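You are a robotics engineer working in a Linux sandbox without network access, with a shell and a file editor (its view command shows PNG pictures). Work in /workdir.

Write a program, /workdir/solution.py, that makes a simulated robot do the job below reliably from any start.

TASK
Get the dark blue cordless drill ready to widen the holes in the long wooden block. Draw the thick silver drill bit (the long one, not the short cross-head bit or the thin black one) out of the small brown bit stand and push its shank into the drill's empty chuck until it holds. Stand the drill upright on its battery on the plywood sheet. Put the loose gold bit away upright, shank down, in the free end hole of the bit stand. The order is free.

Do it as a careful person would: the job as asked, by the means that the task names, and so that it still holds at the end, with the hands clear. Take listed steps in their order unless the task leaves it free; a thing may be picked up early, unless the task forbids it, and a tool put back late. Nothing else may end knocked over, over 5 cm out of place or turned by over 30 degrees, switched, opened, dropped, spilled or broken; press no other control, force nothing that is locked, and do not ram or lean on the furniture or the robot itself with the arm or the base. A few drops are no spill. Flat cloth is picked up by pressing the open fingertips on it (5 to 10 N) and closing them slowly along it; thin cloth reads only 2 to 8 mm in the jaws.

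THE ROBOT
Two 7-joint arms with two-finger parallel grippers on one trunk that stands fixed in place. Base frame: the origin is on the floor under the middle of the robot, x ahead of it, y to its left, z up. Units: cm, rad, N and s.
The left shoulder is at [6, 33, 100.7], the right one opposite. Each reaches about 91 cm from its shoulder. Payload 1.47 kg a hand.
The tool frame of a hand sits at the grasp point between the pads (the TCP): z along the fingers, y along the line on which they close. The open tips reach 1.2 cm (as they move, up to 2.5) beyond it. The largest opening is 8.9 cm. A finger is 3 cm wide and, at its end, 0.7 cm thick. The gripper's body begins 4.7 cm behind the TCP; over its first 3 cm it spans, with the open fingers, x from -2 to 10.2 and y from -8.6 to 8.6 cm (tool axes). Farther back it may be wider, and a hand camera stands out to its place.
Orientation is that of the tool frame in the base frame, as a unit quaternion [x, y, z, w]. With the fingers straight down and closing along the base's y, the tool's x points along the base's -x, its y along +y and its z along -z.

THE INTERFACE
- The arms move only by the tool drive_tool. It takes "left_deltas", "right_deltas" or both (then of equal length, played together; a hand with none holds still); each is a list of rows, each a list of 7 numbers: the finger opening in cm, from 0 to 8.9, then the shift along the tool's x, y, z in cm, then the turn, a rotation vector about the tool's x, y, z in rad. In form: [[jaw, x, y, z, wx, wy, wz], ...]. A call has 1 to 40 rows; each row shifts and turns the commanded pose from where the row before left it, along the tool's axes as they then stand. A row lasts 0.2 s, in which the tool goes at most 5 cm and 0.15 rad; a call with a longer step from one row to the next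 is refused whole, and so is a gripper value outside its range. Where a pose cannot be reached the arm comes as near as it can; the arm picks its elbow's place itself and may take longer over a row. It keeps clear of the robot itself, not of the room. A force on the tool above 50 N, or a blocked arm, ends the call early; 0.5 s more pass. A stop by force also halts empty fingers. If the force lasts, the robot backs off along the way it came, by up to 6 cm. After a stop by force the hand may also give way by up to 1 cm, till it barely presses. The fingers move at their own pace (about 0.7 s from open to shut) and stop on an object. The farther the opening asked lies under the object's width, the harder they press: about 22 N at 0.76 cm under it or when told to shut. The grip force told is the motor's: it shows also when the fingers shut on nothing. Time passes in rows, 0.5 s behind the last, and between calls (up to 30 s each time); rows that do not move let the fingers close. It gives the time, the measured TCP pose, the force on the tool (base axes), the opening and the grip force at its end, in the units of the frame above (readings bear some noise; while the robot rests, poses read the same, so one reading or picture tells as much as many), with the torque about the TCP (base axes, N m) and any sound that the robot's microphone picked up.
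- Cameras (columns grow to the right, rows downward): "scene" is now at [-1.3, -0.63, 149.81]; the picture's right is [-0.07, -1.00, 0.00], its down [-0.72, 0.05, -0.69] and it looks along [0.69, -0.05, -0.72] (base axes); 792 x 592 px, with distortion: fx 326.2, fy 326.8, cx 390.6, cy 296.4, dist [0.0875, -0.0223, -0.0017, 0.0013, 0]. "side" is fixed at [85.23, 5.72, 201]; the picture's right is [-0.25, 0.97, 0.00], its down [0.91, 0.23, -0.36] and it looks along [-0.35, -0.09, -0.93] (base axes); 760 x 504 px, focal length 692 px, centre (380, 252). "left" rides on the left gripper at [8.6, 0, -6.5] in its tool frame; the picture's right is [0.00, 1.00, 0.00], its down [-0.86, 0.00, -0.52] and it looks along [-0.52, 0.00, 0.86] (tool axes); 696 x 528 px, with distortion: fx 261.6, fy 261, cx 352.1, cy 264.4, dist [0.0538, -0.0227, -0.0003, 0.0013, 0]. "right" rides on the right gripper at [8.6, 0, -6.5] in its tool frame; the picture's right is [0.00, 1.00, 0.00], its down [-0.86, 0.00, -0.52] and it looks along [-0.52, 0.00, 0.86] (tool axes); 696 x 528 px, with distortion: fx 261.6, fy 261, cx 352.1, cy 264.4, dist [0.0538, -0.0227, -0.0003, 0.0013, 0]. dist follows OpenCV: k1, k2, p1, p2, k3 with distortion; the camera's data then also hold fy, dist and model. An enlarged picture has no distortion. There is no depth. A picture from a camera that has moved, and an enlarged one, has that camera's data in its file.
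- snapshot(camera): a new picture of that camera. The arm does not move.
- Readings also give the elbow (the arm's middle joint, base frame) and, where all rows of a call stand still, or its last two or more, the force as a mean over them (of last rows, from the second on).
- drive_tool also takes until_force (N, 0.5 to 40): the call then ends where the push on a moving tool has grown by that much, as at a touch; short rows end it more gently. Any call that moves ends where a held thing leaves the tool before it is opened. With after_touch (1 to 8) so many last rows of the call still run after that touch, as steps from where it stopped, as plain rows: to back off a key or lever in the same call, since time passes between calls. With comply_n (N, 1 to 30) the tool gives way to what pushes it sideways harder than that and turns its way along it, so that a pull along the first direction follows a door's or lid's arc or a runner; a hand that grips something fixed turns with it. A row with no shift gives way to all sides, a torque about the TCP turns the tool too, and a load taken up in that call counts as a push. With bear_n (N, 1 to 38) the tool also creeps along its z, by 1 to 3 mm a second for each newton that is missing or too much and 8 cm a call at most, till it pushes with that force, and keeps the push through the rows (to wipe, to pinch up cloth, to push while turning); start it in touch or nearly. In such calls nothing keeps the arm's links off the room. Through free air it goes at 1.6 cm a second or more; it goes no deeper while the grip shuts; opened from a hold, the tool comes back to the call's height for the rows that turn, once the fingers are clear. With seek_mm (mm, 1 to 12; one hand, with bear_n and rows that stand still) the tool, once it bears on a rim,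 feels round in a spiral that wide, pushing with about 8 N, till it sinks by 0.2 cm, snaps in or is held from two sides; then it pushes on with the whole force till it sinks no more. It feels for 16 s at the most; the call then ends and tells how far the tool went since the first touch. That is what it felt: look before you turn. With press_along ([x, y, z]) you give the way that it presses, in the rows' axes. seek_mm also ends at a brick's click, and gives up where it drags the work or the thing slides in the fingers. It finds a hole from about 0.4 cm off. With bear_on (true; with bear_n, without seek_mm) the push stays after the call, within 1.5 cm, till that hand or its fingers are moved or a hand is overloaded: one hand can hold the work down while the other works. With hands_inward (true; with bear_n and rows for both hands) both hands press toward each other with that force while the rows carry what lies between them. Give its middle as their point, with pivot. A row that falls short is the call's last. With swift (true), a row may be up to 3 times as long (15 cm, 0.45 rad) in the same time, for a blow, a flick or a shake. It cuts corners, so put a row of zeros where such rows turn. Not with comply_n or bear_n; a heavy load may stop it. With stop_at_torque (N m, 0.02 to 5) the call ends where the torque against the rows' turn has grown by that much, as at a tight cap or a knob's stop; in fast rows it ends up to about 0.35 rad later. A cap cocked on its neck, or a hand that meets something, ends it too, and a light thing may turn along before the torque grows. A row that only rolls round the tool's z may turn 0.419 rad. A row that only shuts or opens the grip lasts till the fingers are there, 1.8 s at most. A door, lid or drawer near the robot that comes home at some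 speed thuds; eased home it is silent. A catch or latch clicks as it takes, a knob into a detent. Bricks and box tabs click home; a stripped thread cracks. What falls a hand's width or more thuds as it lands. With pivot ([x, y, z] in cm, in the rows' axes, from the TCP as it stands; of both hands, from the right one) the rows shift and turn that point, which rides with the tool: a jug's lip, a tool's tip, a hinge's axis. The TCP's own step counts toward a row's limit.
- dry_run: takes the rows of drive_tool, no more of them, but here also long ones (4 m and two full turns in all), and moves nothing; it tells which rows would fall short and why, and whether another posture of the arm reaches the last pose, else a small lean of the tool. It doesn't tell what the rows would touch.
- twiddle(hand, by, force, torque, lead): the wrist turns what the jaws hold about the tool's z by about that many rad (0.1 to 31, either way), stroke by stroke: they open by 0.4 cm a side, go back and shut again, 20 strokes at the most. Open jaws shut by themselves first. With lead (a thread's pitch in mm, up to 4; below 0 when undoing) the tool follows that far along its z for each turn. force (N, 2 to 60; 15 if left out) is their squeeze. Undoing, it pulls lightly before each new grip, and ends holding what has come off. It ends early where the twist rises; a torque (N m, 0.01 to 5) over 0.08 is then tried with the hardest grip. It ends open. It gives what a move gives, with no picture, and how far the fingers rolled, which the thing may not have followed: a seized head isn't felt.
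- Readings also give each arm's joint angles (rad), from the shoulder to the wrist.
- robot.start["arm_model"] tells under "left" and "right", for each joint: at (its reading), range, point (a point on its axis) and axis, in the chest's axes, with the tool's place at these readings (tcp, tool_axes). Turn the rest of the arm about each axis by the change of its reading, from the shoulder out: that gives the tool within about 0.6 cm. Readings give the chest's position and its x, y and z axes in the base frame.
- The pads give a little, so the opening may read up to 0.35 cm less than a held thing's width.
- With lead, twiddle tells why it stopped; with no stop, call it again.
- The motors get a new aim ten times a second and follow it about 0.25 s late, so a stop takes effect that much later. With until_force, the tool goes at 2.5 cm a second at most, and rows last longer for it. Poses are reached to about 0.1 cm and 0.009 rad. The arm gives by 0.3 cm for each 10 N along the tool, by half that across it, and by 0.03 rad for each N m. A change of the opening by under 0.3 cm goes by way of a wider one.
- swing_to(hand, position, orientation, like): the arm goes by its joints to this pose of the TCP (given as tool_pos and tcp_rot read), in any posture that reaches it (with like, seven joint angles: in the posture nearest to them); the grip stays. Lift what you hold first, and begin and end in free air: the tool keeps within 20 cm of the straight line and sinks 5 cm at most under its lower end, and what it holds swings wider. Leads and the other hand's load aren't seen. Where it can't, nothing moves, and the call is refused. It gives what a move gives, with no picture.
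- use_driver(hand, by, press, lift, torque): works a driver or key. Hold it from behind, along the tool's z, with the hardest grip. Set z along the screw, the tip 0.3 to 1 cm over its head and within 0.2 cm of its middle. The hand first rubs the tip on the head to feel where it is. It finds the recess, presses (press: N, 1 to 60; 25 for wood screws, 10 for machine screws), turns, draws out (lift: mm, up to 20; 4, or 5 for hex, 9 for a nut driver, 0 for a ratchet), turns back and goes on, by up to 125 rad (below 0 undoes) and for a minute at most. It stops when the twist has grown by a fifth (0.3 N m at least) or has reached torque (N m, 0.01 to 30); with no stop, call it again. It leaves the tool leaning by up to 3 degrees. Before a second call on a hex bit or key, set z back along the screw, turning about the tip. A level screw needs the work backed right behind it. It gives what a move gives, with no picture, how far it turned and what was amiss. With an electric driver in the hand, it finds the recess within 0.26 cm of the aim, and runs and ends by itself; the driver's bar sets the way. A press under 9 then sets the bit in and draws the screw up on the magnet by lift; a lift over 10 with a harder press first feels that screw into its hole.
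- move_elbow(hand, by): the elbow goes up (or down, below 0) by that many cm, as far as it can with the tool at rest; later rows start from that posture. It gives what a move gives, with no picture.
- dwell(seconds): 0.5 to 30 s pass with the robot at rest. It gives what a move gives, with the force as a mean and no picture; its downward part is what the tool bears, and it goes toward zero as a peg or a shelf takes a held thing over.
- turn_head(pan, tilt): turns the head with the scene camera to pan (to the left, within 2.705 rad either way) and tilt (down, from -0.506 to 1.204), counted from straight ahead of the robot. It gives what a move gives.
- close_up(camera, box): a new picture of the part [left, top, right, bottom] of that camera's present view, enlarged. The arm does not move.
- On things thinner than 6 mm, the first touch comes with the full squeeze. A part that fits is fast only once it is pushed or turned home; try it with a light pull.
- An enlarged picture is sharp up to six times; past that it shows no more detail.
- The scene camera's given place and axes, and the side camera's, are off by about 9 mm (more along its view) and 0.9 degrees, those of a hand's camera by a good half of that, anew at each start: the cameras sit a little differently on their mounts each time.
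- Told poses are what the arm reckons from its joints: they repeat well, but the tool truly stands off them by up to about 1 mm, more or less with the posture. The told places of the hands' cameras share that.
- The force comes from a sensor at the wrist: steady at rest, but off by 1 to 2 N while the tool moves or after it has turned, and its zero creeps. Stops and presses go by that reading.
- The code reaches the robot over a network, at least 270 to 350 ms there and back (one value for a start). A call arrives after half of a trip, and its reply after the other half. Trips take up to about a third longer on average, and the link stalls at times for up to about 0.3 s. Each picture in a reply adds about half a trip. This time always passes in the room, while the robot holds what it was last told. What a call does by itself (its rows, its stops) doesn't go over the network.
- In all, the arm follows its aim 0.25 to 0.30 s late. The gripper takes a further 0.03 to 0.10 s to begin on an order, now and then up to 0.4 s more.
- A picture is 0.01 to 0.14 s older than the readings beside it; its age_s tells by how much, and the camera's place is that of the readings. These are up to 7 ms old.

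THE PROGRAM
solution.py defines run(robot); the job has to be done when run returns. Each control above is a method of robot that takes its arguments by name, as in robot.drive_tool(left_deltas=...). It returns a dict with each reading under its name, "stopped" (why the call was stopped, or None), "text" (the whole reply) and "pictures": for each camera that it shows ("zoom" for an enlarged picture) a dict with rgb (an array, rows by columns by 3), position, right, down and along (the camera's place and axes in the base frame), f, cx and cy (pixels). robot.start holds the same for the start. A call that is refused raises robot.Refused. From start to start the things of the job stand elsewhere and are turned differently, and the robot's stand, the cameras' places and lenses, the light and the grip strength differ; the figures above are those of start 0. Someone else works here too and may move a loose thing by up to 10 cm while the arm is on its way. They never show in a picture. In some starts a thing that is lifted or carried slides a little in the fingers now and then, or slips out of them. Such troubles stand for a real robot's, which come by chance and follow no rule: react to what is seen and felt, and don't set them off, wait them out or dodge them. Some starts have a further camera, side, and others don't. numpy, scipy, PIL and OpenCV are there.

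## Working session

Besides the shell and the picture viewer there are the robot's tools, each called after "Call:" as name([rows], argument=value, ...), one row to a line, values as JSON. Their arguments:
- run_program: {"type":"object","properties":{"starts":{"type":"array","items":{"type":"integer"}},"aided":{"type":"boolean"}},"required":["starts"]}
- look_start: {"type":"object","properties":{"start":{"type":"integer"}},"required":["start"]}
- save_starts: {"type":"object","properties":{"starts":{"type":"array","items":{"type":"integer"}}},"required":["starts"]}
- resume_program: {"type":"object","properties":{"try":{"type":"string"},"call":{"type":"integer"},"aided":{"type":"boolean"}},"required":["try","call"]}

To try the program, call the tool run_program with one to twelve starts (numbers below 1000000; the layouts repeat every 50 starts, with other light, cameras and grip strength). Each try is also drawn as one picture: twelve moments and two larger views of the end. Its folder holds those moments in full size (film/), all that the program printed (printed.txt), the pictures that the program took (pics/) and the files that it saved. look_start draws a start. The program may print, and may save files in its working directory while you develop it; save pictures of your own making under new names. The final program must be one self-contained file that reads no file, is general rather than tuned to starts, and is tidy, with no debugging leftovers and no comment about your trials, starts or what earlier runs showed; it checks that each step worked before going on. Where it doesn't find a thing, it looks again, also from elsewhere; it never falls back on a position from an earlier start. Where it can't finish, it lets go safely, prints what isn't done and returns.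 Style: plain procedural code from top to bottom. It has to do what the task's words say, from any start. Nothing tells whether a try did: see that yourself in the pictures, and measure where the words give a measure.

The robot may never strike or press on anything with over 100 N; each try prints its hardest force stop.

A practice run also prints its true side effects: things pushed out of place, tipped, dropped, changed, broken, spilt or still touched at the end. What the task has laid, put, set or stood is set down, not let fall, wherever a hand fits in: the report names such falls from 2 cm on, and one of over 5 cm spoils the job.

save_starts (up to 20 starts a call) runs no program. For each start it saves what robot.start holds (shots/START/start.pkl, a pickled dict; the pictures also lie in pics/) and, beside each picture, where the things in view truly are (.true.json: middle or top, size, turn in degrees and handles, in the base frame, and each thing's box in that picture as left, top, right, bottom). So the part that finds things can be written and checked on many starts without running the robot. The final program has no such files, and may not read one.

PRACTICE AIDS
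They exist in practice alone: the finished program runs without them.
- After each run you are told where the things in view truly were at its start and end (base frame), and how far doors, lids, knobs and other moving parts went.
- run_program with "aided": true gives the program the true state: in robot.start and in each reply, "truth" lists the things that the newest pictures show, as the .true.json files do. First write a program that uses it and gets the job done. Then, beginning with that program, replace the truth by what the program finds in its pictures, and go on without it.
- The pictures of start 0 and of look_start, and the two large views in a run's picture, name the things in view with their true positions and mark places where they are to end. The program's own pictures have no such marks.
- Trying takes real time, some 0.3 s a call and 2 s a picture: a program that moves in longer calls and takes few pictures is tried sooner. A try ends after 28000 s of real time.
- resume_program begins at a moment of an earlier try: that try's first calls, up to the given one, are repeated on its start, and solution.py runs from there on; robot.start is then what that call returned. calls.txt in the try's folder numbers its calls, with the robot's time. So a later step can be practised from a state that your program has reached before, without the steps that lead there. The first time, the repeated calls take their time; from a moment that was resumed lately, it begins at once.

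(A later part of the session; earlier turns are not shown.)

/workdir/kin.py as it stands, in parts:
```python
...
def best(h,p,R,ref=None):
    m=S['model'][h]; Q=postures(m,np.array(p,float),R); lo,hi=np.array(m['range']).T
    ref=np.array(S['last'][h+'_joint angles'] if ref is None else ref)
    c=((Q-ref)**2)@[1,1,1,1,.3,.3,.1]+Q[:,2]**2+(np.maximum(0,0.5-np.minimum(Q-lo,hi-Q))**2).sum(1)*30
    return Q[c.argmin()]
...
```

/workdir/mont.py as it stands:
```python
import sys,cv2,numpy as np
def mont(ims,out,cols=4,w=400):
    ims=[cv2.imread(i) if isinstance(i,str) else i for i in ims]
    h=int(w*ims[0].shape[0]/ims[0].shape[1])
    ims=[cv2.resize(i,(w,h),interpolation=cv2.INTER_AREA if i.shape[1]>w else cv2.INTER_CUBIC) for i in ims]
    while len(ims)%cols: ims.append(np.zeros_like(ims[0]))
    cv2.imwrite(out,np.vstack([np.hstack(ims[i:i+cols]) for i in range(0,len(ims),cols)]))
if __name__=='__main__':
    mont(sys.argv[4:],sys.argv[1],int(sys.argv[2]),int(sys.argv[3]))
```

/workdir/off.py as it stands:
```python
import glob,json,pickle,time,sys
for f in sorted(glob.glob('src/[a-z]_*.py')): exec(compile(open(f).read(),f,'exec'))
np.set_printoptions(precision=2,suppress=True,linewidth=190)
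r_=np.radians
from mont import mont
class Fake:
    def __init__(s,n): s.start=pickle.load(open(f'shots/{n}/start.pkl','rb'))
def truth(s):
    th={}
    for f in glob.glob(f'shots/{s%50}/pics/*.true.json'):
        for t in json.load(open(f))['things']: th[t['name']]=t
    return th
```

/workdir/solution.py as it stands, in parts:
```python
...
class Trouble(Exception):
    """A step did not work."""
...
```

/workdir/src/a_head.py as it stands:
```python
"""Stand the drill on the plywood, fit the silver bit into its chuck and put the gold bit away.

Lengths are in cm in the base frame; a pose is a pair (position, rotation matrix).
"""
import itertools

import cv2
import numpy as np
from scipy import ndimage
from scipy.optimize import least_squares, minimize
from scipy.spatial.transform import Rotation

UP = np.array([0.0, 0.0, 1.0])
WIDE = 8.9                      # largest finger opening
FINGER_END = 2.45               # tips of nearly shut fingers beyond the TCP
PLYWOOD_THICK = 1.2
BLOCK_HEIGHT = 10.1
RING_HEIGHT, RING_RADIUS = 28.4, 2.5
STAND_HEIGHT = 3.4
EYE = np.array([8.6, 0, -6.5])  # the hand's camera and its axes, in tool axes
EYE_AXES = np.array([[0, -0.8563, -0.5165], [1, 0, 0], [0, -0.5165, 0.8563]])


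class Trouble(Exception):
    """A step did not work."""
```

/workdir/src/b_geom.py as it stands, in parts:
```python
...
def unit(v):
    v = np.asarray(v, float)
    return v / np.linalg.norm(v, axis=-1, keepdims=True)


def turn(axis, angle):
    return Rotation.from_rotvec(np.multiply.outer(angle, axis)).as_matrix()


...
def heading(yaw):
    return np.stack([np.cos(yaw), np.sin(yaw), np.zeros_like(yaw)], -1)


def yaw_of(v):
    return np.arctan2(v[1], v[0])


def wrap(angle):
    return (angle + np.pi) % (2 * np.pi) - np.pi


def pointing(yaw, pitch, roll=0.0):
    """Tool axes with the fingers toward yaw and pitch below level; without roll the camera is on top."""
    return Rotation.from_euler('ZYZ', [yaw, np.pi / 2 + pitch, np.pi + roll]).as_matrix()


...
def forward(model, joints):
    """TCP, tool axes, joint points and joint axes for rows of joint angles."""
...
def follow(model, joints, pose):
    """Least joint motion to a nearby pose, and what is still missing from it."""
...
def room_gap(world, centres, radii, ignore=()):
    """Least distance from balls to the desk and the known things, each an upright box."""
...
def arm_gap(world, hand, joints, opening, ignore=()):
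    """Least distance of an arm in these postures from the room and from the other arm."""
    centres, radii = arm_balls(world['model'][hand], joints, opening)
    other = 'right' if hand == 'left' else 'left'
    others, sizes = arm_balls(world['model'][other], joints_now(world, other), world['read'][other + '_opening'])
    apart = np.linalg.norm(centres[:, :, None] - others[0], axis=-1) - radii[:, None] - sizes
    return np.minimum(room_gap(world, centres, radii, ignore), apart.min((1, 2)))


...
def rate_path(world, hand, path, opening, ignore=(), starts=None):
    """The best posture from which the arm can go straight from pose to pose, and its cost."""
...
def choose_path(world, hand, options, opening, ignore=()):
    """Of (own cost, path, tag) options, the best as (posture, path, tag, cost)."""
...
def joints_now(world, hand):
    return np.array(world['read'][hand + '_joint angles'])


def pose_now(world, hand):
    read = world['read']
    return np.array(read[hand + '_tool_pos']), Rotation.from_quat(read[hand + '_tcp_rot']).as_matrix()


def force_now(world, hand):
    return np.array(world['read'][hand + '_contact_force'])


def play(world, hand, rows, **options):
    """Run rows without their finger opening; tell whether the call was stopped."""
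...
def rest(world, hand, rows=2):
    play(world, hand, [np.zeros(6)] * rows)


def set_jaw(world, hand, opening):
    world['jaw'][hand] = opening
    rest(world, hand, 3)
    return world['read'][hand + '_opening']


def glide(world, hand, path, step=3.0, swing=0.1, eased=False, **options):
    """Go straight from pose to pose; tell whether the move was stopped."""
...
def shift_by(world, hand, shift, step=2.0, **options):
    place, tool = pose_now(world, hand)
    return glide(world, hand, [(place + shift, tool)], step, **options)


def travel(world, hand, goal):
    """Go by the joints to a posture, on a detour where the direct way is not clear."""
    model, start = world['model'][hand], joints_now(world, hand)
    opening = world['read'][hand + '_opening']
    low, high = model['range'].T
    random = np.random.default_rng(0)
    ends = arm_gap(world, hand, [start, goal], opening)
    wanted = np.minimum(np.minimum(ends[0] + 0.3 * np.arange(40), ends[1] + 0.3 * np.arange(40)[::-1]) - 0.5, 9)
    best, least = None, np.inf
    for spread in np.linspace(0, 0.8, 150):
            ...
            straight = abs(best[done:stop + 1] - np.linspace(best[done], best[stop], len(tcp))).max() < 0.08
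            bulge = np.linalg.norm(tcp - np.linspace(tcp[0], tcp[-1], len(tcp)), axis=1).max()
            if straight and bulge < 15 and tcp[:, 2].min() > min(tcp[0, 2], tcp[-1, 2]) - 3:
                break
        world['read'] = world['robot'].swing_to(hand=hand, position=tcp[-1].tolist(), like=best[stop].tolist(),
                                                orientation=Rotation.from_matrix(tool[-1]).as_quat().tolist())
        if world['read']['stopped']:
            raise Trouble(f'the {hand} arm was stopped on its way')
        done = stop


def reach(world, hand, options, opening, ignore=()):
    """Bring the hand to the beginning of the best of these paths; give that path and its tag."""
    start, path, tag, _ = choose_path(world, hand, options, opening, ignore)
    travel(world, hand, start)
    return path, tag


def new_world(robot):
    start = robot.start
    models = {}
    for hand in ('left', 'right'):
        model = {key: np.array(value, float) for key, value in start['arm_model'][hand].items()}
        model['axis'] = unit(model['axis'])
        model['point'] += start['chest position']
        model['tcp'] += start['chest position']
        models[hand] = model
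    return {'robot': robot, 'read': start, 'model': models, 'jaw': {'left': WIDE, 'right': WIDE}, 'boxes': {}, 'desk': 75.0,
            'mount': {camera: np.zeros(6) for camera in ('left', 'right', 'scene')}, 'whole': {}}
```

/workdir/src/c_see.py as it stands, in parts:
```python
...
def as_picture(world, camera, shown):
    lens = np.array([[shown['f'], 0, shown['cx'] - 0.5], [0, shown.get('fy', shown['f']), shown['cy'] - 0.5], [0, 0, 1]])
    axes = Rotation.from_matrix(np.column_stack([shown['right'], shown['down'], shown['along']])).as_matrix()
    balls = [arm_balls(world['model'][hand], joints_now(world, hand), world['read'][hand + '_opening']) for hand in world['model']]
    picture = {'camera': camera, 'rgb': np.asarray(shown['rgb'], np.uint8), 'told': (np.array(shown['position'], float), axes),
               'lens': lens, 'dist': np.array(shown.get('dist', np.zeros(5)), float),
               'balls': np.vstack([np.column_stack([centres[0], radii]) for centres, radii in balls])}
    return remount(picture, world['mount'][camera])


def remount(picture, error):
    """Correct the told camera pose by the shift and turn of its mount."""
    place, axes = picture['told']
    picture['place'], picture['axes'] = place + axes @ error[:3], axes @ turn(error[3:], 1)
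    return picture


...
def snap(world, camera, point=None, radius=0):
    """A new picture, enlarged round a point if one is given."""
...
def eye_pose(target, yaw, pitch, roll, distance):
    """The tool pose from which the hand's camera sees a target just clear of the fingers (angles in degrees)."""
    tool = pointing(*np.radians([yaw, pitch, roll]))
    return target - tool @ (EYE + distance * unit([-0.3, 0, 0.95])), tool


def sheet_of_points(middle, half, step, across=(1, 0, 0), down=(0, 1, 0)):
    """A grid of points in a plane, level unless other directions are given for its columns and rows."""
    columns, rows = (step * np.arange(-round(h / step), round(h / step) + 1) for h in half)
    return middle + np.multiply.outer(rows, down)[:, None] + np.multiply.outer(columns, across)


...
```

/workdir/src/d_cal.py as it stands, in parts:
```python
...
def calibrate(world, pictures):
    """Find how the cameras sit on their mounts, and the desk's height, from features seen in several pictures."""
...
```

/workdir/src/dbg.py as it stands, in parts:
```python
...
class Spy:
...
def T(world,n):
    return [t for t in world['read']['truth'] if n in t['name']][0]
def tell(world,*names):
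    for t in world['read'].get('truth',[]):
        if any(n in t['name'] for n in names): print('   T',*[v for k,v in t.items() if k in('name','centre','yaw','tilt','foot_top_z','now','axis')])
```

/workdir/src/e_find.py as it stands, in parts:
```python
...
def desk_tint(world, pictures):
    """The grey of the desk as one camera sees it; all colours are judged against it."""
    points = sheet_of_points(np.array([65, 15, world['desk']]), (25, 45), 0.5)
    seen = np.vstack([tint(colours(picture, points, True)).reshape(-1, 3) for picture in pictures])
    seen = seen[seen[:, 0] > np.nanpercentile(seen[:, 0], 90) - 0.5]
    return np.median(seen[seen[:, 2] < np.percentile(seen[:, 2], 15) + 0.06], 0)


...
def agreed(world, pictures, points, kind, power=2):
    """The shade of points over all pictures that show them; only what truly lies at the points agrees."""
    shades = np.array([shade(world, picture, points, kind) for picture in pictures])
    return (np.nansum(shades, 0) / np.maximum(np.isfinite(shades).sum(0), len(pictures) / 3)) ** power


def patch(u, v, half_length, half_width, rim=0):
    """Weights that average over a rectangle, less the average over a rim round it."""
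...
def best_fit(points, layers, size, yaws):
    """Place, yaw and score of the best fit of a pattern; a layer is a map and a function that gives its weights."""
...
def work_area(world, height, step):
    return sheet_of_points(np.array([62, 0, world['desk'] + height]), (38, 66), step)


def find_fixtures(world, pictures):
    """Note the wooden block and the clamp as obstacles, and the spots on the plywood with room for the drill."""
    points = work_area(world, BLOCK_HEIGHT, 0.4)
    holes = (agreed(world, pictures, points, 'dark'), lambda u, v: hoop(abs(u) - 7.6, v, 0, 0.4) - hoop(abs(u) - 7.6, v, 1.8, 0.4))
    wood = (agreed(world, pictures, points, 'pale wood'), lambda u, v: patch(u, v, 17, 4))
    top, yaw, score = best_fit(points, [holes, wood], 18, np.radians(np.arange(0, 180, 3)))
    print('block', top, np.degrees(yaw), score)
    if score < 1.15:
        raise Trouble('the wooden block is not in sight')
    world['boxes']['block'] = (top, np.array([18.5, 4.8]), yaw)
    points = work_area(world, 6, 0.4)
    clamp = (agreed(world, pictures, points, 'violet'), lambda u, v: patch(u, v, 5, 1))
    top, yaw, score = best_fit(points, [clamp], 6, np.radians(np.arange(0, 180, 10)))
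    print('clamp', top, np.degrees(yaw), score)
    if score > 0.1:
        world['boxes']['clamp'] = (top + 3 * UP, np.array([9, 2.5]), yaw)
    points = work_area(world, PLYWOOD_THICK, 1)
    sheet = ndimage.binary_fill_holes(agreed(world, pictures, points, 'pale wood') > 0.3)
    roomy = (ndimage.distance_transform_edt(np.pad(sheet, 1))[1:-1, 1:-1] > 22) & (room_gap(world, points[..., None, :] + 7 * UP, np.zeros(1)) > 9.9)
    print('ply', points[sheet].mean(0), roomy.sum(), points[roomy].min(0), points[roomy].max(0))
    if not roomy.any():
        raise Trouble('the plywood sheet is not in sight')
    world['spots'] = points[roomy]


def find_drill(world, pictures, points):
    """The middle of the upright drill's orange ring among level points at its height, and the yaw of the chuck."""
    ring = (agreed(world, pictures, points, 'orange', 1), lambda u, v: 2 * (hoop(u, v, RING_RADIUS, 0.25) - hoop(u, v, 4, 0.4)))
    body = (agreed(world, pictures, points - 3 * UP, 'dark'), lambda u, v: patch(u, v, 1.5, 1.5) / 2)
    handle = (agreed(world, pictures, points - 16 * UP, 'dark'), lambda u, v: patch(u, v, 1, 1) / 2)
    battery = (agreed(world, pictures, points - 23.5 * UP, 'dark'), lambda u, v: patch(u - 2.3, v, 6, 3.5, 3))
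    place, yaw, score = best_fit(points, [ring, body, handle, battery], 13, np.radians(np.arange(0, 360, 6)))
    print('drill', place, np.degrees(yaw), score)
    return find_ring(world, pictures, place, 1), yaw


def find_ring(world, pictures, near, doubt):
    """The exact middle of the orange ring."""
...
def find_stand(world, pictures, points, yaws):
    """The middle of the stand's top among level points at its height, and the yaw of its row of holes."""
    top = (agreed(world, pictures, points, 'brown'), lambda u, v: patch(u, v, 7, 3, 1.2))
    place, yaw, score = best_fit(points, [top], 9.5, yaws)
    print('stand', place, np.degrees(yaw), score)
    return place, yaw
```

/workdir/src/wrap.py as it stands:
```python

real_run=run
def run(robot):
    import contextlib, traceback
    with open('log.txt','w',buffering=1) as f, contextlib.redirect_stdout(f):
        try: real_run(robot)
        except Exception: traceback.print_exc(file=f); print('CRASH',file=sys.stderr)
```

```bash
cd /workdir; sed -i "s/28.4, 2.5/28.55, 2.45/" src/a_head.py; python3 - <<'E'
p='/workdir/src/e_find.py'; s=open(p).read()
s=s.replace("""    battery = (agreed(world, pictures, points - 23.5 * UP, 'dark'), lambda u, v: patch(u - 2.3, v, 6, 3.5, 3))
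    place, yaw, score = best_fit(points, [ring, body, handle, battery], 13, np.radians(np.arange(0, 360, 6)))""","""    battery = (agreed(world, pictures, points - 22.6 * UP, 'dark'), lambda u, v: patch(u - 2, v, 6, 3.5, 1))
    chuck = (agreed(world, pictures, points + CHUCK_RISE * UP, 'dark'), lambda u, v: patch(u - 4.2, v, 1.6, 1.3, 1) / 2)
    place, yaw, score = best_fit(points, [ring, body, handle, battery, chuck], 10.5, np.radians(np.arange(0, 360, 4)))""")
open(p,'w').write(s)
E
sed -i "s/^STAND_HEIGHT/CHUCK_RISE, CHUCK_REACH = 2.65, 5.85  # the chuck's mouth above and ahead of the ring's middle\nSTAND_HEIGHT/" src/a_head.py
cat >> src/c_see.py <<'E'

def look_from(world, target, yaw, dip, distance, radius):
    """An enlarged picture by the left hand, looking as nearly as it can toward yaw and down by dip degrees."""
    wanted = pointing(yaw, np.radians(dip))[:, 2]
    options = []
    for angles in itertools.product(range(0, 360, 15), range(0, 91, 15), (0, 90, 180, 270)):
        place, tool = eye_pose(target, *angles, distance)
        options.append((100 * (1 - unit(target - place - tool @ EYE) @ wanted), [(place, tool)], None))
    reach(world, 'left', options, world['read']['left_opening'])
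    rest(world, 'left', 1)
    return snap(world, 'left', target, radius)

E
cat > t2.py <<'E'
exec(open('off.py').read())
w=new_world(Fake(0)); ql=joints_now(w,'left')
qr=rate_path(w,'right',[(np.array([30,-52,118.]),pointing(r_(50),r_(40)))],WIDE)[0]
for o,spots in (((0,0),((60,-22),(55,-22),(65,-22))),((5,-10),((60,-28),(56,-28),(60,-31))),((-5,-10),((55,-28),(60,-28)))):
  o=np.r_[o,0]
  for sp in spots:
    out=f'{o[:2]} {sp}'
    for cy in (135,150,165,180):
        w['read']['right_joint angles']=qr
        w['boxes']={'block':(np.array([57.4,-3,85.1])+o,np.array([19.8,5.7]),0.)}
        g=np.array([65.3,35.1,102.5])+o; e=np.r_[sp,103.7]; R=pointing(r_(5),r_(12)); R2=pointing(r_(cy+95),r_(12))
        c1=rate_path(w,'left',[(g-10*R[:,2],R),(g,R),(g+13*UP,R),(e+12*UP,R2),(e-2*UP,R2),(e-10*R2[:,2],R2)],WIDE)[1]
        ax=heading(r_(cy)); c=e+3.7*UP; R=pointing(r_(cy-90),r_(12)); g=c-5.4*UP
        q,c2=rate_path(w,'right',[(g,R),(g-10*R[:,2],R)],WIDE)
        if q is not None: w['read']['right_joint angles']=q
        R=pointing(r_(cy+180),0); c3=rate_path(w,'left',[(c+19*ax,R),(c+11*ax,R)],1)[1]
        R=pointing(r_(cy+180),np.pi/2,np.pi); c4=min(rate_path(w,'left',[(c+19*ax,R@turn([1,0,0],r_(k))),(c+11*ax,R@turn([1,0,0],r_(k)))],1)[1] for k in range(-90,91,30))
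        out+=f' | {cy}: {c1:5.1f} {c2:5.1f} {c3:5.1f} {c4:5.1f}'
    print(out)
E
python3 t2.py
```

```text
[0 0] (60, -22) | 135: 263.1   0.3   0.8  11.8 | 150: 122.2   0.5   0.8   1.2 | 165:   2.5   0.2   0.8   0.6 | 180:   2.5   0.1 110.6   0.1
[0 0] (55, -22) | 135: 236.1   0.5   1.0   2.1 | 150:   4.1   0.7   0.9   1.1 | 165:   2.5   0.2   1.2   0.7 | 180:   2.5   0.1   5.6   0.1
[0 0] (65, -22) | 135: 344.0   0.3   0.8 113.8 | 150: 288.8   0.4   0.7   3.1 | 165: 107.9   0.1   0.8   1.2 | 180:   2.5   0.1   1.8   0.1
[  5 -10] (60, -28) | 135: 295.7   0.1   0.7 210.1 | 150: 272.6   0.8   0.7   2.1 | 165:   9.8   0.1   1.1   0.9 | 180:   1.8   0.1 187.2   0.1
[  5 -10] (56, -28) | 135: 310.8   0.1   0.8   4.5 | 150: 115.8   0.9 164.6   1.6 | 165:   2.6   0.1   1.1   0.2 | 180:   1.7   0.1 174.9   0.1
[  5 -10] (60, -31) | 135: 292.4   0.9   0.7 130.6 | 150: 290.7   0.6   0.7   2.8 | 165: 112.6   0.1   1.1   1.0 | 180:   1.8   0.1 254.7   0.7
[ -5 -10] (55, -28) | 135: 284.5   0.1   0.8   4.2 | 150: 132.9   0.8 118.2   1.0 | 165:   2.3   0.1   1.1   0.2 | 180:   2.3   0.1 165.3   0.1
[ -5 -10] (60, -28) | 135: 288.0   0.1   0.7 210.1 | 150: 226.4   0.8   0.7   2.1 | 165: 111.8   0.1   1.1   0.9 | 180:   2.3   0.1 187.2   0.1
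```

```bash
cd /workdir; sed -i "s/np.array(\[18.5, 4.8\])/np.array([19.6, 5.7])/" src/e_find.py; cat > src/g_steps.py <<'E'

# ---------------------------------------------------------------- the steps

def park_right(world):
    reach(world, 'right', [(0, [(np.array([30.0, -52, 118]), pointing(0.9, 0.7))], None)], WIDE)


def note_drill(world, ring, yaw):
    world['drill'] = (ring, yaw)
    world['boxes']['drill'] = (ring + 1.5 * heading(yaw) + 4.6 * UP, np.array([4.5, 3.2]), yaw)
    world['boxes']['battery'] = (ring + 2.3 * heading(yaw) - 21 * UP, np.array([6.5, 3.8]), yaw)


def note_stand(world, middle, yaw):
    world['stand'] = (middle, yaw)
    world['boxes']['stand'] = (middle, np.array([7, 3]), yaw)
    for slot, along in enumerate(SLOTS):
        world['boxes'][slot] = (middle + along * heading(yaw) + world['standing'][slot] * UP, np.array([0.3, 0.3]), yaw)


def survey(world):
    """Look at the desk from all round, calibrate the cameras on these pictures and find the larger things."""
    world['boxes'] = {'unseen': (np.array([78, 0, 110]), np.array([40, 90]), 0.0)}
    world['read'] = world['robot'].turn_head(pan=0.05, tilt=0.85)
    park_right(world)
    pictures = []
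    for side, *angles in SURVEY_VIEWS:
        reach(world, 'left', [(0, [eye_pose(np.array([58, side, 76]), *angles, 58)], None)], WIDE)
        rest(world, 'left', 1)
        pictures.append(snap(world, 'left'))
    pictures.append(snap(world, 'scene'))
    calibrate(world, pictures)
    world['grey'] = {'left': desk_tint(world, pictures[:-1]), 'scene': desk_tint(world, pictures[-1:])}
    world['boxes'] = {}
    find_fixtures(world, pictures)
    note_drill(world, *find_drill(world, pictures, work_area(world, RING_HEIGHT, 0.4)))
    note_stand(world, *find_stand(world, pictures, work_area(world, STAND_HEIGHT, 0.4), np.radians(np.arange(0, 180, 6))))


def ease_off(world, hand):
    """Give way to what presses on the opened fingers, until nothing does."""
    for _ in range(10):
        rest(world, hand, 3)
        push = np.array(world['read'][hand + '_mean force'])
        if np.linalg.norm(push) < 0.8:
            return
        shift_by(world, hand, 0.7 * unit(push), 0.3)


def carry_drill(world):
    ring, yaw = world['drill']
    options = []
    spots = world['spots']
    for wish, slant, facing in itertools.product(((58, -24), (55, -20)), (95, 100), (150, 155, 160, 165, 170)):
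        spot = spots[np.linalg.norm(spots[:, :2] - wish, axis=1).argmin()]
        tool, last = pointing(yaw + np.radians(slant), 0.21), pointing(np.radians(facing + slant), 0.21)
        grip, end = ring - 1.05 * UP + 0.3 * tool[:, 2], spot + (RING_HEIGHT - 1.05) * UP
        path = [(grip - 10 * tool[:, 2], tool), (grip, tool), (grip + 13 * UP, tool), (end + 12 * UP, last), (end + 2.5 * UP, last),
                (end - 2 * UP, last), (end - 2 * UP - 10 * heading(yaw_of(last[:, 2])), last)]
        options.append((0.3 * abs(facing - 155) + 0.05 * (slant - 95), path, None))
    path, _ = reach(world, 'left', options, WIDE, ['drill'])
    rest(world, 'left', 1)
    moved = find_ring(world, [snap(world, 'left')], ring, 3) - ring
    glide(world, 'left', [(path[1][0] + moved, path[1][1])], 2)
    set_jaw(world, 'left', 0)
    rel(world, 'grip')
    for pose, step in zip(path[2:5], (2, 1, 2)):
        glide(world, 'left', [pose], step, eased=True)
        rel(world, 'carry')
    shift_by(world, 'left', -4 * UP, 0.2, until_force=6)
    shift_by(world, 'left', -0.4 * UP, 0.15)
    rel(world, 'down')
    for opening, drop in ((6.8, 1.3), (WIDE, 0)):
        set_jaw(world, 'left', opening)
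        shift_by(world, 'left', -drop * UP, 0.3)
        ease_off(world, 'left')
    shift_by(world, 'left', path[6][0] - path[5][0])
    rel(world, 'free')
    return path[5][0]

E
sed -i "s/^STAND_HEIGHT = 3.4/STAND_HEIGHT, HOLE_DEPTH = 3.4, 2.4\nSLOTS = (5.25, 1.75, -1.75, -5.25)  # holes along the stand, the free end first\nBIT_LENGTH = 9.5\nSURVEY_VIEWS = ((15, 0, 73, 180), (-8, -60, 60, 90), (15, 30, 60, 90), (-8, 0, 45, 0),  # y of the aim; yaw, pitch, roll\n                (15, -30, 60, -90), (15, 0, 73, 0), (-8, -90, 55, 0), (15, -90, 45, 0))/" src/a_head.py
python3 - <<'E'
p='/workdir/src/b_geom.py'; s=open(p).read()
s=s.replace("'whole': {}}","'whole': {},\n            'offset': {'left': np.zeros(3), 'right': np.zeros(3)}, 'standing': [BIT_LENGTH - HOLE_DEPTH] * 4}")
s=s.replace("return np.array(read[hand + '_tool_pos']), Rot","return read[hand + '_tool_pos'] + world['offset'][hand], Rot")
open(p,'w').write(s)
p='/workdir/src/c_see.py'; s=open(p).read()
s=s.replace("""    return remount(picture, world['mount'][camera])
""","""    if camera != 'scene':  # keep the tool's place in step with its camera's
        world['offset'][camera] = shown['position'] - axes @ EYE_AXES.T @ EYE - world['read'][camera + '_tool_pos']
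    return remount(picture, world['mount'][camera])
""")
open(p,'w').write(s)
E
cat >> src/dbg.py <<'E'
def rel(w,tag):
    try: t=T(w,'cordless'); P,R=pose_now(w,'left'); c=T(w,'chuck')
    except (IndexError,KeyError): return
    print('REL',tag,R.T@(np.array(c['pivot'])-P),'dz',round(t['centre'][2]-P[2],2),'yaw',round(np.degrees(wrap(np.radians(t['yaw'])-yaw_of(R[:,2])))),t['yaw'],'tilt',t['tilt'],'op',w['read']['left_opening'],force_now(w,'left'))
KEPT=[0]
def keep(name,w,*args):
    KEPT[0]+=1
    pickle.dump(({k:({a:b for a,b in v.items() if a!='pictures'} if k=='read' else v) for k,v in w.items() if k not in('robot','whole')},args),open(f'k{KEPT[0]:02d}_{name}.pkl','wb'))
E
cat > x8.py <<'E'
r_=np.radians
def truthnow(w,*names):
    rest(w,'left',1); tell(w,*names)
def show(w,name,mid):
    head=w['whole']['scene']['place']
    out=[]
    for bg in ([62,32,75],[62,-6,75]):
        sight=unit(np.array(bg)-head); spot=head+42*sight; op=[]
        for k in range(0,360,20):
            for sg in (1,-1):
                z=turn(sight,r_(k))@unit(np.cross(sight,UP)); R=np.column_stack([np.cross(sg*sight,z),sg*sight,z]); op.append((0,[(spot-R@mid,R)],None))
        b=snap(w,'scene',spot,8)
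        reach(w,'left',op,1); rest(w,'left',1); snap(w,'left'); p=snap(w,'scene',spot,8); truthnow(w,name)
        keep('show'+name,w,b,p,pose_now(w,'left'))
def run(robot):
    robot=Spy(robot); w=new_world(robot)
    survey(w); rest(w,'left',1); tell(w,'cordless','hole','gold'); H=T(w,'hole')
    e=carry_drill(w); e[2]=w['desk']+PLYWOOD_THICK+RING_HEIGHT
    w['boxes']['drill']=(e+4.6*UP,np.array([7,7]),0.); del w['boxes']['battery']
    pics=[snap(w,'left')]; set_jaw(w,'left',2.4)
    pics+=[look_from(w,e-8*UP,r_(y),d,36,24) for y,d in((-90,60),(-20,45))]; truthnow(w,'chuck'); keep('drill2',w,pics,e)
    ring,yaw=find_drill(w,pics,sheet_of_points(e,(16,16),0.25)); note_drill(w,ring,yaw)
    g=ring-2.75*UP; R=pointing(yaw-np.pi/2,0.21)
    pr,_=reach(w,'right',[(0,[(g-10*R[:,2],R),(g,R)],0)],WIDE,['drill']); glide(w,'right',[pr[1]],2); set_jaw(w,'right',0)
    m=ring+CHUCK_RISE*UP+CHUCK_REACH*heading(yaw)
    pics=[look_from(w,(m+ring)/2,yaw+np.pi+r_(y),d,21,5) for y,d in((0,45),(0,17),(-35,30))]; truthnow(w,'chuck'); keep('chuck',w,pics,ring,yaw)
    d=T(w,'chuck'); ax=unit(d['axis']); m=np.array(d['pivot'])+3.45*ax
    mid,sy=w['stand']; across=sy+np.pi/2
    if heading(across)@(mid-[6,45,0])<0: across+=np.pi
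    pics=[look_from(w,mid+2*UP,across,50,28,9),look_from(w,mid+2*UP,across+np.pi,80,28,9)]; truthnow(w,'stand','silver'); keep('stand',w,pics,mid,sy)
    H=T(w,'hole'); sy=r_(H['yaw']); hole=np.array(H['top'])+2.4*UP; w['standing']=[0,7.1,7.1,4.6]; note_stand(w,hole-5.25*heading(sy),sy)
    b=np.array(T(w,'silver')['centre'])+3*UP
    op=[(abs(90-p)*.1,[(b+8*UP,pointing(sy+k,r_(p))),(b,pointing(sy+k,r_(p)))],None) for k in(0,np.pi) for p in(90,75,60,105,120)]
    op=[(c,[(a,R@turn(UP,0.)) for a,R in pa],t) for c,pa,t in op]
    p,_=reach(w,'left',op,2.4,[2]); rest(w,'left',1); keep('hover_silver',w,snap(w,'left'))
    glide(w,'left',[p[1]],1,until_force=5); set_jaw(w,'left',0); P,Rg=pose_now(w,'left'); e_=Rg.T@(b-7.7*UP-P); d_=Rg.T@-UP
    glide(w,'left',[p[0]],0.7); w['standing'][2]=0; note_stand(w,*w['stand']); shift_by(w,'left',10*UP)
    show(w,'silver',e_/2)
    R0=Rotation.align_vectors([-ax],[d_])[0].as_matrix(); op=[]
    for k in range(0,360,15):
        R=turn(ax,r_(k))@R0; op.append((2*(1-R[2,0]),[(m+7*ax-R@e_,R),(m+1.2*ax-R@e_,R),(m-2.5*ax-R@e_,R)],None))
    p,_=reach(w,'left',op,0.8,['drill']); rest(w,'left',1); snap(w,'left'); glide(w,'left',[p[1]],1); keep('before',w,snap(w,'left',m,3)); truthnow(w,'silver','chuck')
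    shift_by(w,'left',-ax*3,0.1,until_force=3); tell(w,'silver','chuck')
    play(w,'left',[np.zeros(6)]*5,bear_n=20,seek_mm=5,press_along=d_.tolist()); tell(w,'silver','chuck')
    rest(w,'left',3); shift_by(w,'left',ax*1,0.05,until_force=5); tell(w,'silver','chuck')
    set_jaw(w,'left',3); shift_by(w,'left',ax*8); set_jaw(w,'right',WIDE); glide(w,'right',[pr[0]],2)
    w['boxes']['bit']=(m+3.6*ax+.5*UP,np.array([3.7,.5]),yaw); park_right(w)
    pics=[look_from(w,m,yaw+np.pi/2,d,25,9) for d in(70,40)]; truthnow(w,'silver','chuck'); keep('fitted',w,pics)
    set_jaw(w,'left',1.6)
    pics=[look_from(w,np.array([58,15,75.]),r_(y),d,45,60) for y,d in((-90,70),(0,85))]; truthnow(w,'gold'); keep('goldfar',w,pics)
    g=T(w,'gold'); d=heading(r_(g['yaw']-90)); d*=np.sign(d[0]); c=np.array(g['centre'])
    R=pointing(yaw_of(-d),r_(87),np.pi); op=[]
    for k in (2.5,1.5,0.7,3.5):
        t=c+k*d; t[2]=w['desk']+2.5; op.append((abs(k-2.5),[(t+9*UP,R),(t,R)],None))
    p,_=reach(w,'left',op,1.6,['stand']); rest(w,'left',1); pic=snap(w,'left',c,7); truthnow(w,'gold'); keep('goldnear',w,pic,c)
    glide(w,'left',[(p[1][0]+1*UP,R)],1,until_force=4); shift_by(w,'left',-2*UP,0.1,until_force=3); print('predicted',p[1][0],pose_now(w,'left')[0])
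    set_jaw(w,'left',0); P,R=pose_now(w,'left'); e_=R.T@(c-4.75*d-P); e_[1]=0; d_=R.T@-d
    shift_by(w,'left',14*UP,1); show(w,'gold',e_/2)
    R0=Rotation.align_vectors([-UP],[d_])[0].as_matrix(); op=[]
    for k in range(0,360,10):
        R=turn(UP,r_(k))@R0; op.append((0,[(hole+9*UP-R@e_,R),(hole+1*UP-R@e_,R),(hole-2*UP-R@e_,R)],None))
    p,_=reach(w,'left',op,1.4); R=p[0][1]; rest(w,'left',1); keep('hover_gold',w,snap(w,'left'),snap(w,'scene',hole,10))
    glide(w,'left',[p[1]],1.5,until_force=3); snap(w,'scene',hole,10); truthnow(w,'gold','hole')
    shift_by(w,'left',-3.8*UP,0.1,until_force=2.5); tell(w,'gold','hole')
    set_jaw(w,'left',1.6); tell(w,'gold','hole'); shift_by(w,'left',-2*R[:,2],1); shift_by(w,'left',9*UP)
    mid=w['stand'][0]
    pics=[look_from(w,mid+2*UP,across,50,28,9),look_from(w,mid+2*UP,across+np.pi,80,28,9)]; truthnow(w,'stand','gold'); keep('stand2',w,pics,mid,sy)
E
cat src/[a-z]_*.py src/dbg.py x8.py src/wrap.py > solution.py
```

```text
(no output)
```

Call:
run_program(starts=[7], aided=true)

```text
start 7: the program ran to its end; ended at 124 s after 61 calls; force stops 0; side effects: none; picture: runs/014_start7/film.png
truly, at the start (base frame, cm): drill chuck middle [65.0, 31.0, 106.2], turned to -0.0 degrees (shut 0.0, open 360.0); cordless angle drill middle [65.0, 33.1, 94.4], turned -90.0 degrees; plywood sheet top [62.0, -22.0, 76.2], turned 90.0 degrees; gold drill bit middle [54.8, 20.0, 75.3], turned 90.0 degrees; first bit stand hole top [51.2, 28.6, 76.0], turned -23.0 degrees; thick silver drill bit middle [44.8, 31.4, 80.7], turned -23.0 degrees; cross-head driver bit middle [41.6, 32.8, 79.5], turned -23.0 degrees
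truly, at the end (base frame, cm): drill chuck middle [52.5, -19.8, 107.4], turned to 0.1 degrees (shut 0.0, open 360.0); cordless angle drill middle [54.4, -20.6, 95.6], turned 157.0 degrees; plywood sheet top [62.0, -22.0, 76.2], turned 90.0 degrees; gold drill bit middle [54.8, 20.0, 75.3], turned 90.0 degrees; first bit stand hole top [51.2, 28.6, 76.0], turned -23.0 degrees; drill direction switch middle [54.9, -21.3, 97.4], slid to 0.5 (shut -0.5, open 0.5); drill trigger middle [54.0, -20.4, 94.1], slid to -0.0 (shut 0.0, open 0.7); wooden block middle [55.6, -4.2, 80.6], turned 90.0 degrees; two amp-hour battery pack middle [54.2, -20.5, 79.8], turned 157.0 degrees; bar clamp middle [42.4, 5.5, 68.1], turned 152.0 degrees
truly, parts that move: drill chuck turns from 0 (shut) to 360 (open) degrees: -0 at the start, -0 to 0.1 on the way, 0.1 at the end; drill direction switch slides from -5 (shut) to 5 (open) mm: 5 at the start, 5 to 5 on the way, 5 at the end; drill trigger slides from 0 (shut) to 7 (open) mm: -0 at the start, -0 to -0 on the way, -0 at the end; sleep key slides from 0 (shut) to 2 (open) mm: -0 at the start, -0 to -0 on the way, -0 at the end; mute key slides from 0 (shut) to 2 (open) mm: -0 at the start, -0 to -0 on the way, -0 at the end; zoom key slides from 0 (shut) to 2 (open) mm: -0 at the start, -0 to -0 on the way, -0 at the end; escape key slides from 0 (shut) to 4 (open) mm: -0 at the start, -0 to -0 on the way, -0 at the end; sliding clamp jaw slides from 0 (shut) to 135 (open) mm: 41.7 at the start, 41.7 to 41.7 on the way, 41.7 at the end
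CRASH
```

```bash
cd /workdir; grep -v "travel<\|snapshot\|close_up\|play<rest<look\|play<rest<survey\|rest<truthnow" runs/014_start7/log.txt | sed 's/ q \[[^]]*\]//; s/play<//' | cut -c1-220
```

```text
block [57.6  -3.2  85.21] 0.0 1.4997633
clamp [41.2   6.   81.11] 150.0 0.7410377
ply [ 58.57 -24.31  76.31] 299 [ 48.   -35.    76.31] [ 68.   -19.    76.31]
drill [ 64.8   34.8  103.66] 272.0 1.8301142
ring [ 65.08  35.04 103.66] 0.089486465
stand [46.4  30.4  78.51] 156.0 0.7487279
   # 36 rest l t 62.9 [58.0, 43.24, 116.74] F [2.3, 3.8, -0.5] op 8.9 0.1  {'_mean force': [2.36, 4.08, -0.53]}
   T cordless angle drill [65.0, 33.1, 94.4] -90.0 0 [80.6, 108.1]
   T gold drill bit [54.8, 20.0, 75.3] 90.0 90 [75.0, 75.7]
   T first bit stand hole -23.0
   # 39 rest<carry_drill l t 73.4 [55.67, 33.87, 104.63] F [4.3, 5.7, -1.3] op 8.9 0.1  {'_mean force': [4.32, 5.71, -1.28]}
ring [ 65.04  35.2  103.66] 0.31575078
   # 41 glide<carry_drill l t 75.7 [65.23, 35.28, 102.48] F [4.3, 5.9, -1.1] op 8.9 0.1  
   # 42 rest<set_jaw<carry_drill l t 77.6 [65.21, 35.25, 102.5] F [4.5, 3.5, -0.8] op 5.57 28.0  {'_mean force': [3.95, 4.19, -1.15]}
REL grip [ 3.49  2.34 -1.37] dz -8.11 yaw -97 -90.0 tilt 0 op 5.57 [ 4.5  3.5 -0.8]
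   # 43 glide<carry_drill l t 82.8 [65.29, 35.17, 115.61] F [4.8, 5.8, -16.4] op 5.57 27.2  
REL carry [ 3.33  2.46 -1.55] dz -8.22 yaw -96 -89.0 tilt 3 op 5.57 [  4.8   5.8 -16.4]
   # 44 glide<carry_drill l t 91.7 [55.84, -20.92, 115.73] F [1.6, 0.4, -15.5] op 5.57 27.7  
REL carry [ 3.32  2.67 -1.52] dz -8.24 yaw -96 154.0 tilt 3 op 5.57 [  1.6   0.4 -15.5]
   # 45 glide<carry_drill l t 96.4 [55.92, -20.96, 106.26] F [1.7, 0.6, -15.1] op 5.57 27.1  
REL carry [ 3.4   2.63 -1.48] dz -8.17 yaw -96 154.0 tilt 3 op 5.57 [  1.7   0.6 -15.1]
   # 46 glide<shift_by<carry_drill l t 100.3 [55.91, -20.91, 104.1] F [0.9, -1.3, -9.3] op 5.57 26.8 in row 15 (left hand): TOUCH 
   # 47 glide<shift_by<carry_drill l t 101.8 [55.92, -21.0, 104.08] F [1.5, -2.1, -3.8] op 5.57 27.1  
REL down [ 3.39  2.62 -1.41] dz -8.19 yaw -96 154.0 tilt 3 op 5.57 [ 1.5 -2.1 -3.8]
   # 48 rest<set_jaw<carry_drill l t 105.1 [55.92, -20.98, 103.83] F [-0.1, -0.1, 0.1] op 6.78 0.0  {'_mean force': [0.19, -0.17, -1.05]}
   # 49 glide<shift_by<carry_drill l t 107.0 [55.96, -20.95, 102.15] F [-0.1, -0.2, 0.1] op 6.78 0.1  
   # 50 rest<ease_off<carry_drill l t 108.5 [55.96, -20.95, 102.17] F [-0.2, -0.1, 0.1] op 6.78 0.0  {'_mean force': [-0.17, -0.13, 0.14]}
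   # 51 rest<set_jaw<carry_drill l t 110.2 [55.96, -20.95, 102.17] F [-0.2, -0.1, 0.1] op 8.9 0.1  {'_mean force': [-0.14, -0.06, 0.02]}
   # 52 glide<shift_by<carry_drill l t 111.3 [55.96, -20.95, 102.17] F [-0.2, 0.0, 0.0] op 8.9 0.0  {'_mean force': [-0.16, -0.05, 0.01]}
   # 53 rest<ease_off<carry_drill l t 112.7 [55.96, -20.95, 102.17] F [-0.1, 0.2, -0.2] op 8.9 0.1  {'_mean force': [-0.13, -0.05, -0.03]}
   # 54 glide<shift_by<carry_drill l t 114.8 [59.34, -11.57, 102.28] F [0.0, -0.1, -0.2] op 8.9 0.0  
REL free [7.09 2.12 8.85] dz -6.69 yaw -93 157.0 tilt 0 op 8.9 [ 0.  -0.1 -0.2]
   # 56 rest<set_jaw l t 117.6 [59.36, -11.57, 102.25] F [0.0, -0.1, 0.0] op 2.37 0.0  {'_mean force': [-0.01, -0.21, -0.07]}
   # REFUSED swing_to it found no way there; nothing moved
Traceback (most recent call last):
  File "solution.py", line 784, in run
    try: real_run(robot)
         ~~~~~~~~^^^^^^^
  File "solution.py", line 732, in run
    pics+=[look_from(w,e-8*UP,r_(y),d,36,24) for y,d in((-90,60),(-20,45))]; truthnow(w,'chuck'); keep('drill2',w,pics,e)
           ~~~~~~~~~^^^^^^^^^^^^^^^^^^^^^^^^
  File "solution.py", line 417, in look_from
    reach(world, 'left', options, world['read']['left_opening'])
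    ~~~~~^^^^^^^^^^^^^^^^^^^^^^^^^^^^^^^^^^^^^^^^^^^^^^^^^^^^^^^
  File "solution.py", line 313, in reach
    travel(world, hand, start)
    ~~~~~~^^^^^^^^^^^^^^^^^^^^
  File "solution.py", line 303, in travel
    world['read'] = world['robot'].swing_to(hand=hand, position=tcp[-1].tolist(), like=best[stop].tolist(),
                    ~~~~~~~~~~~~~~~~~~~~~~~^^^^^^^^^^^^^^^^^^^^^^^^^^^^^^^^^^^^^^^^^^^^^^^^^^^^^^^^^^^^^^^^
  File "solution.py", line 686, in g
    try: r=f(**k)
           ~^^^^^
Refused: it found no way there; nothing moved
```

```bash
cd /workdir; grep "# 5[46] \|# 3 " runs/014_start7/log.txt | cut -c1-200; cat > t2.py <<'E'
exec(open('off.py').read())
w=new_world(Fake(7))
w['read']['right_joint angles']=[-0.93,-0.4,-0.27,2,.7,1.9,-1.92]
import re
l=[x for x in open('runs/014_start7/log.txt') if '# 56 ' in x][0]; q=np.array(re.search(r' q \[(.*?)\]',l)[1].split(),float)
q=follow(w['model']['left'],q[None],(np.array([59.36,-11.57,102.25]),pointing(r_(250),.21)))[0][0]
w['read']['left_joint angles']=q; w['read']['left_opening']=2.4
e=np.array([56,-21,104.8]); w['boxes']={'block':(np.array([57.4,-3,85.1]),np.array([19.8,5.7]),0.),'drill':(e+4.6*UP,np.array([7,7]),0.)}
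class R:
    def swing_to(s,**k):
        print(np.array(k['position']),np.array(k['like'])); w['read']['left_joint angles']=k['like']; w['read']['stopped']=None; print(forward(w['model']['left'],k['like'])[2][0,[3,5]]); return w['read']
w['robot']=R()
print(q,forward(w['model']['left'],q)[2][0,[3,5]])
try: look_from(w,e-8*UP,r_(-90),60,36,24)
except AttributeError: pass
E
python3 t2.py
```

```text
   # 3 travel<reach<park_right<survey r t 5.6 [29.95, -52.08, 118.07] F [0.4, -0.2, -0.4] op 8.9 0.1 q [-0.8 -0.4 -0.3  2.   0.7  1.9 -1.9]  
   # 54 play<glide<shift_by<carry_drill l t 114.8 [59.34, -11.57, 102.28] F [0.0, -0.1, -0.2] op 8.9 0.0 q [-2.2 -1.1  2.   1.3  2.2  2.  -1.9]  
   # 56 play<rest<set_jaw l t 117.6 [59.36, -11.57, 102.25] F [0.0, -0.1, 0.0] op 2.37 0.0 q [-2.2 -1.1  2.   1.3  2.2  2.  -1.9]  {'_mean force': [-0.01, -0.21, -0.07]}
[-2.2  -1.08  1.99  1.27  2.2   2.   -1.91] [[ 25.69  14.07 112.52]
 [ 60.68  13.08 109.84]]
[ 56.    -2.91 118.06] [-2.05 -1.31  0.91  1.41  2.43  2.35 -1.31]
[[ 22.4   10.6  111.42]
 [ 48.65  15.93 134.12]]
```

View /workdir/runs/014_start7/film.png

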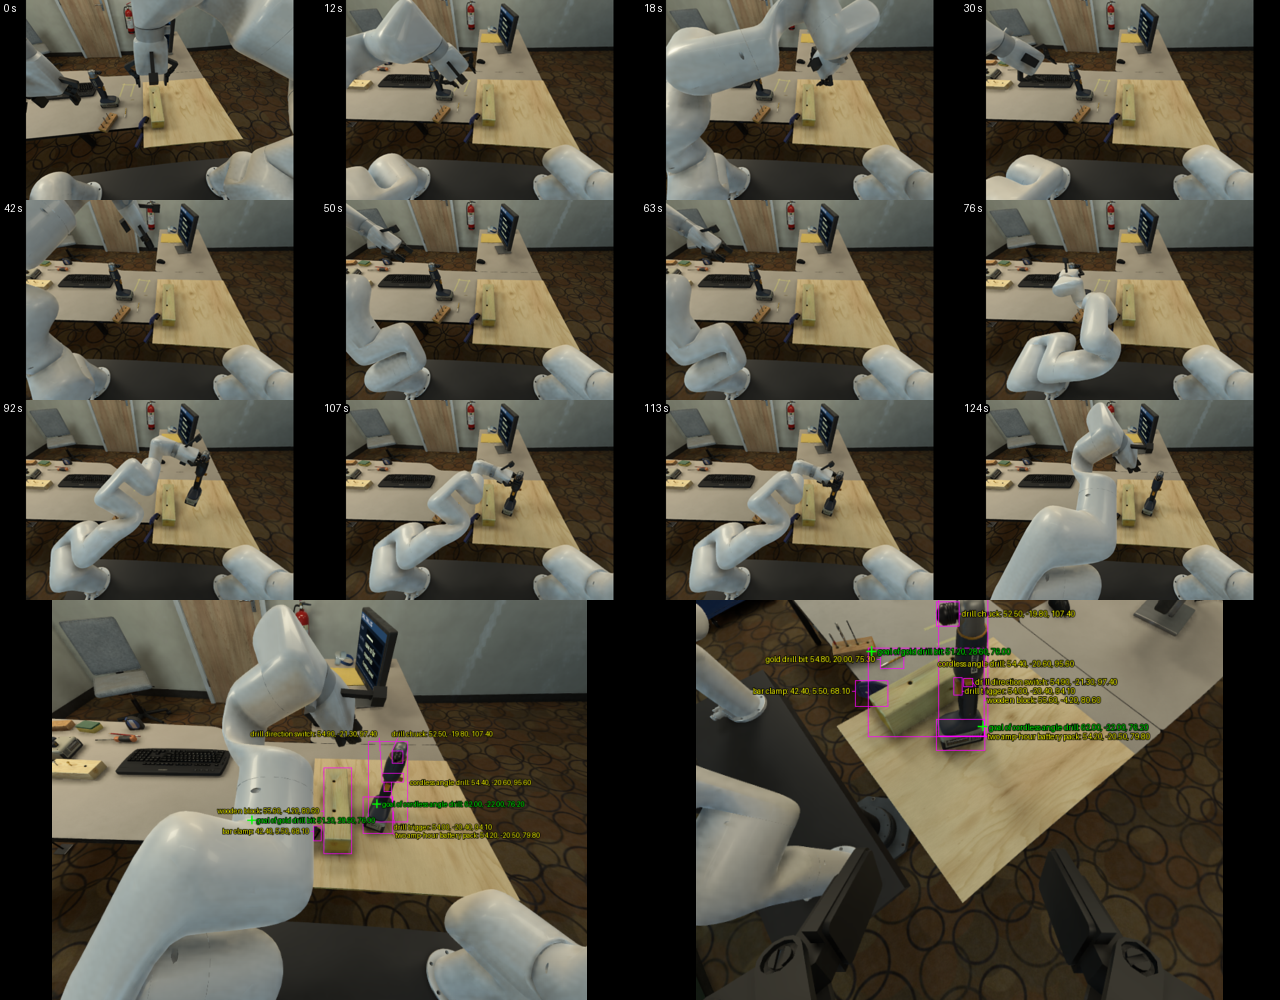

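```bash
cd /workdir; grep "# 5[7-9] \|# 6" runs/014_start7/log.txt | tail -5 | cut -c1-200; cat >> t2.py <<'E'
try: look_from(w,e-8*UP,r_(-20),45,36,24)
except AttributeError: pass
print(w['model']['left']['range'].T, w['model']['left']['point'][0])
E
python3 t2.py
```

```text
   # 6 snapshot {'camera': 'left'}
   # 57 travel<reach<look_from l t 119.7 [55.97, -2.92, 118.17] F [0.7, 2.9, -0.6] op 2.37 0.0 q [-1.9 -1.   1.2  1.4  1.9  2.1 -1.5]  
   # 58 play<rest<look_from l t 120.8 [55.99, -2.89, 118.15] F [0.9, 3.2, -1.0] op 2.37 0.1 q [-1.9 -1.   1.2  1.4  1.9  2.1 -1.5]  {'_mean force': [0.77, 3.14, -0.82]}
   # 59 close_up {'camera': 'left', 'box': [111, 16, 594, 383]}
   # 60 travel<reach<look_from l t 123.7 [47.58, -5.34, 118.58] F [1.0, 4.0, -0.9] op 2.37 0.0 q [-1.1 -0.9  1.   1.8  1.4  1.5 -1.8]  
[-2.2  -1.08  1.99  1.27  2.2   2.   -1.91] [[ 25.69  14.07 112.52]
 [ 60.68  13.08 109.84]]
[ 56.    -2.91 118.06] [-2.05 -1.31  0.91  1.41  2.43  2.35 -1.31]
[[ 22.4   10.6  111.42]
 [ 48.65  15.93 134.12]]
[ 40.5   -8.67 116.47] [-0.83 -1.21  0.94  2.03  1.44  1.31 -2.28]
[[ -8.62  10.76 114.03]
 [ 21.76   3.02 129.85]]
[[-3.05 -2.02 -3.05 -0.05 -3.05 -1.66 -3.05]
 [ 3.05  2.06  3.05  3.16  3.05  3.11  3.05]] [  5.99  33.   100.7 ]
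```

```bash
cd /workdir; python3 - <<'E'
p='/workdir/src/b_geom.py'; s=open(p).read()
s=s.replace("""    return np.minimum(room_gap(world, centres, radii, ignore), apart.min((1, 2)))
""","""    neck = np.hypot(centres[..., 0] + 5, centres[..., 1]) - radii - np.where(centres[..., 2] + radii > 135, 13, 8)
    refused = [20 * (np.linalg.norm(joints - posture, axis=-1) - 0.3) for posture in world['refused']]
    return np.min([room_gap(world, centres, radii, ignore), apart.min((1, 2)), neck.min(1), *refused], 0)
""")
s=s.replace("from the room and from the other arm.","from the room and from the rest of the robot.")
s=s.replace("""        world['read'] = world['robot'].swing_to(hand=hand, position=tcp[-1].tolist(), like=best[stop].tolist(),
                                                orientation=Rotation.from_matrix(tool[-1]).as_quat().tolist())
""","""        try:
            world['read'] = world['robot'].swing_to(hand=hand, position=tcp[-1].tolist(), like=best[stop].tolist(),
                                                    orientation=Rotation.from_matrix(tool[-1]).as_quat().tolist())
        except world['robot'].Refused:
            world['refused'].append(best[stop])
            return False
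""")
s=s.replace("""        done = stop
""","""        done = stop
    return True
""")
s=s.replace("on a detour where the direct way is not clear.","on a detour where the direct way is not clear; tell whether it got there.")
s=s.replace("""    start, path, tag, _ = choose_path(world, hand, options, opening, ignore)
    travel(world, hand, start)
    return path, tag
""","""    world['refused'] = []
    for _ in range(6):
        start, path, tag, _ = choose_path(world, hand, options, opening, ignore)
        if travel(world, hand, start):
            world['refused'] = []
            return path, tag
    raise Trouble(f'the {hand} arm cannot swing there')
""")
s=s.replace("'whole': {},","'whole': {}, 'refused': [],")
open(p,'w').write(s)
E
cat > lg.sh <<'E'
grep -v "travel<\|snapshot\|close_up\|play<rest<look\|play<rest<survey\|rest<truthnow" $1/log.txt | sed 's/ q \[[^]]*\]//; s/play<//; s/glide<shift_by/sh/; s/rest<set_jaw/jaw/; s/_mean force//; s/(left hand)//' | cut -c1-${2:-200}
E
cat src/[a-z]_*.py src/dbg.py x8.py src/wrap.py > solution.py
```

```text
(no output)
```

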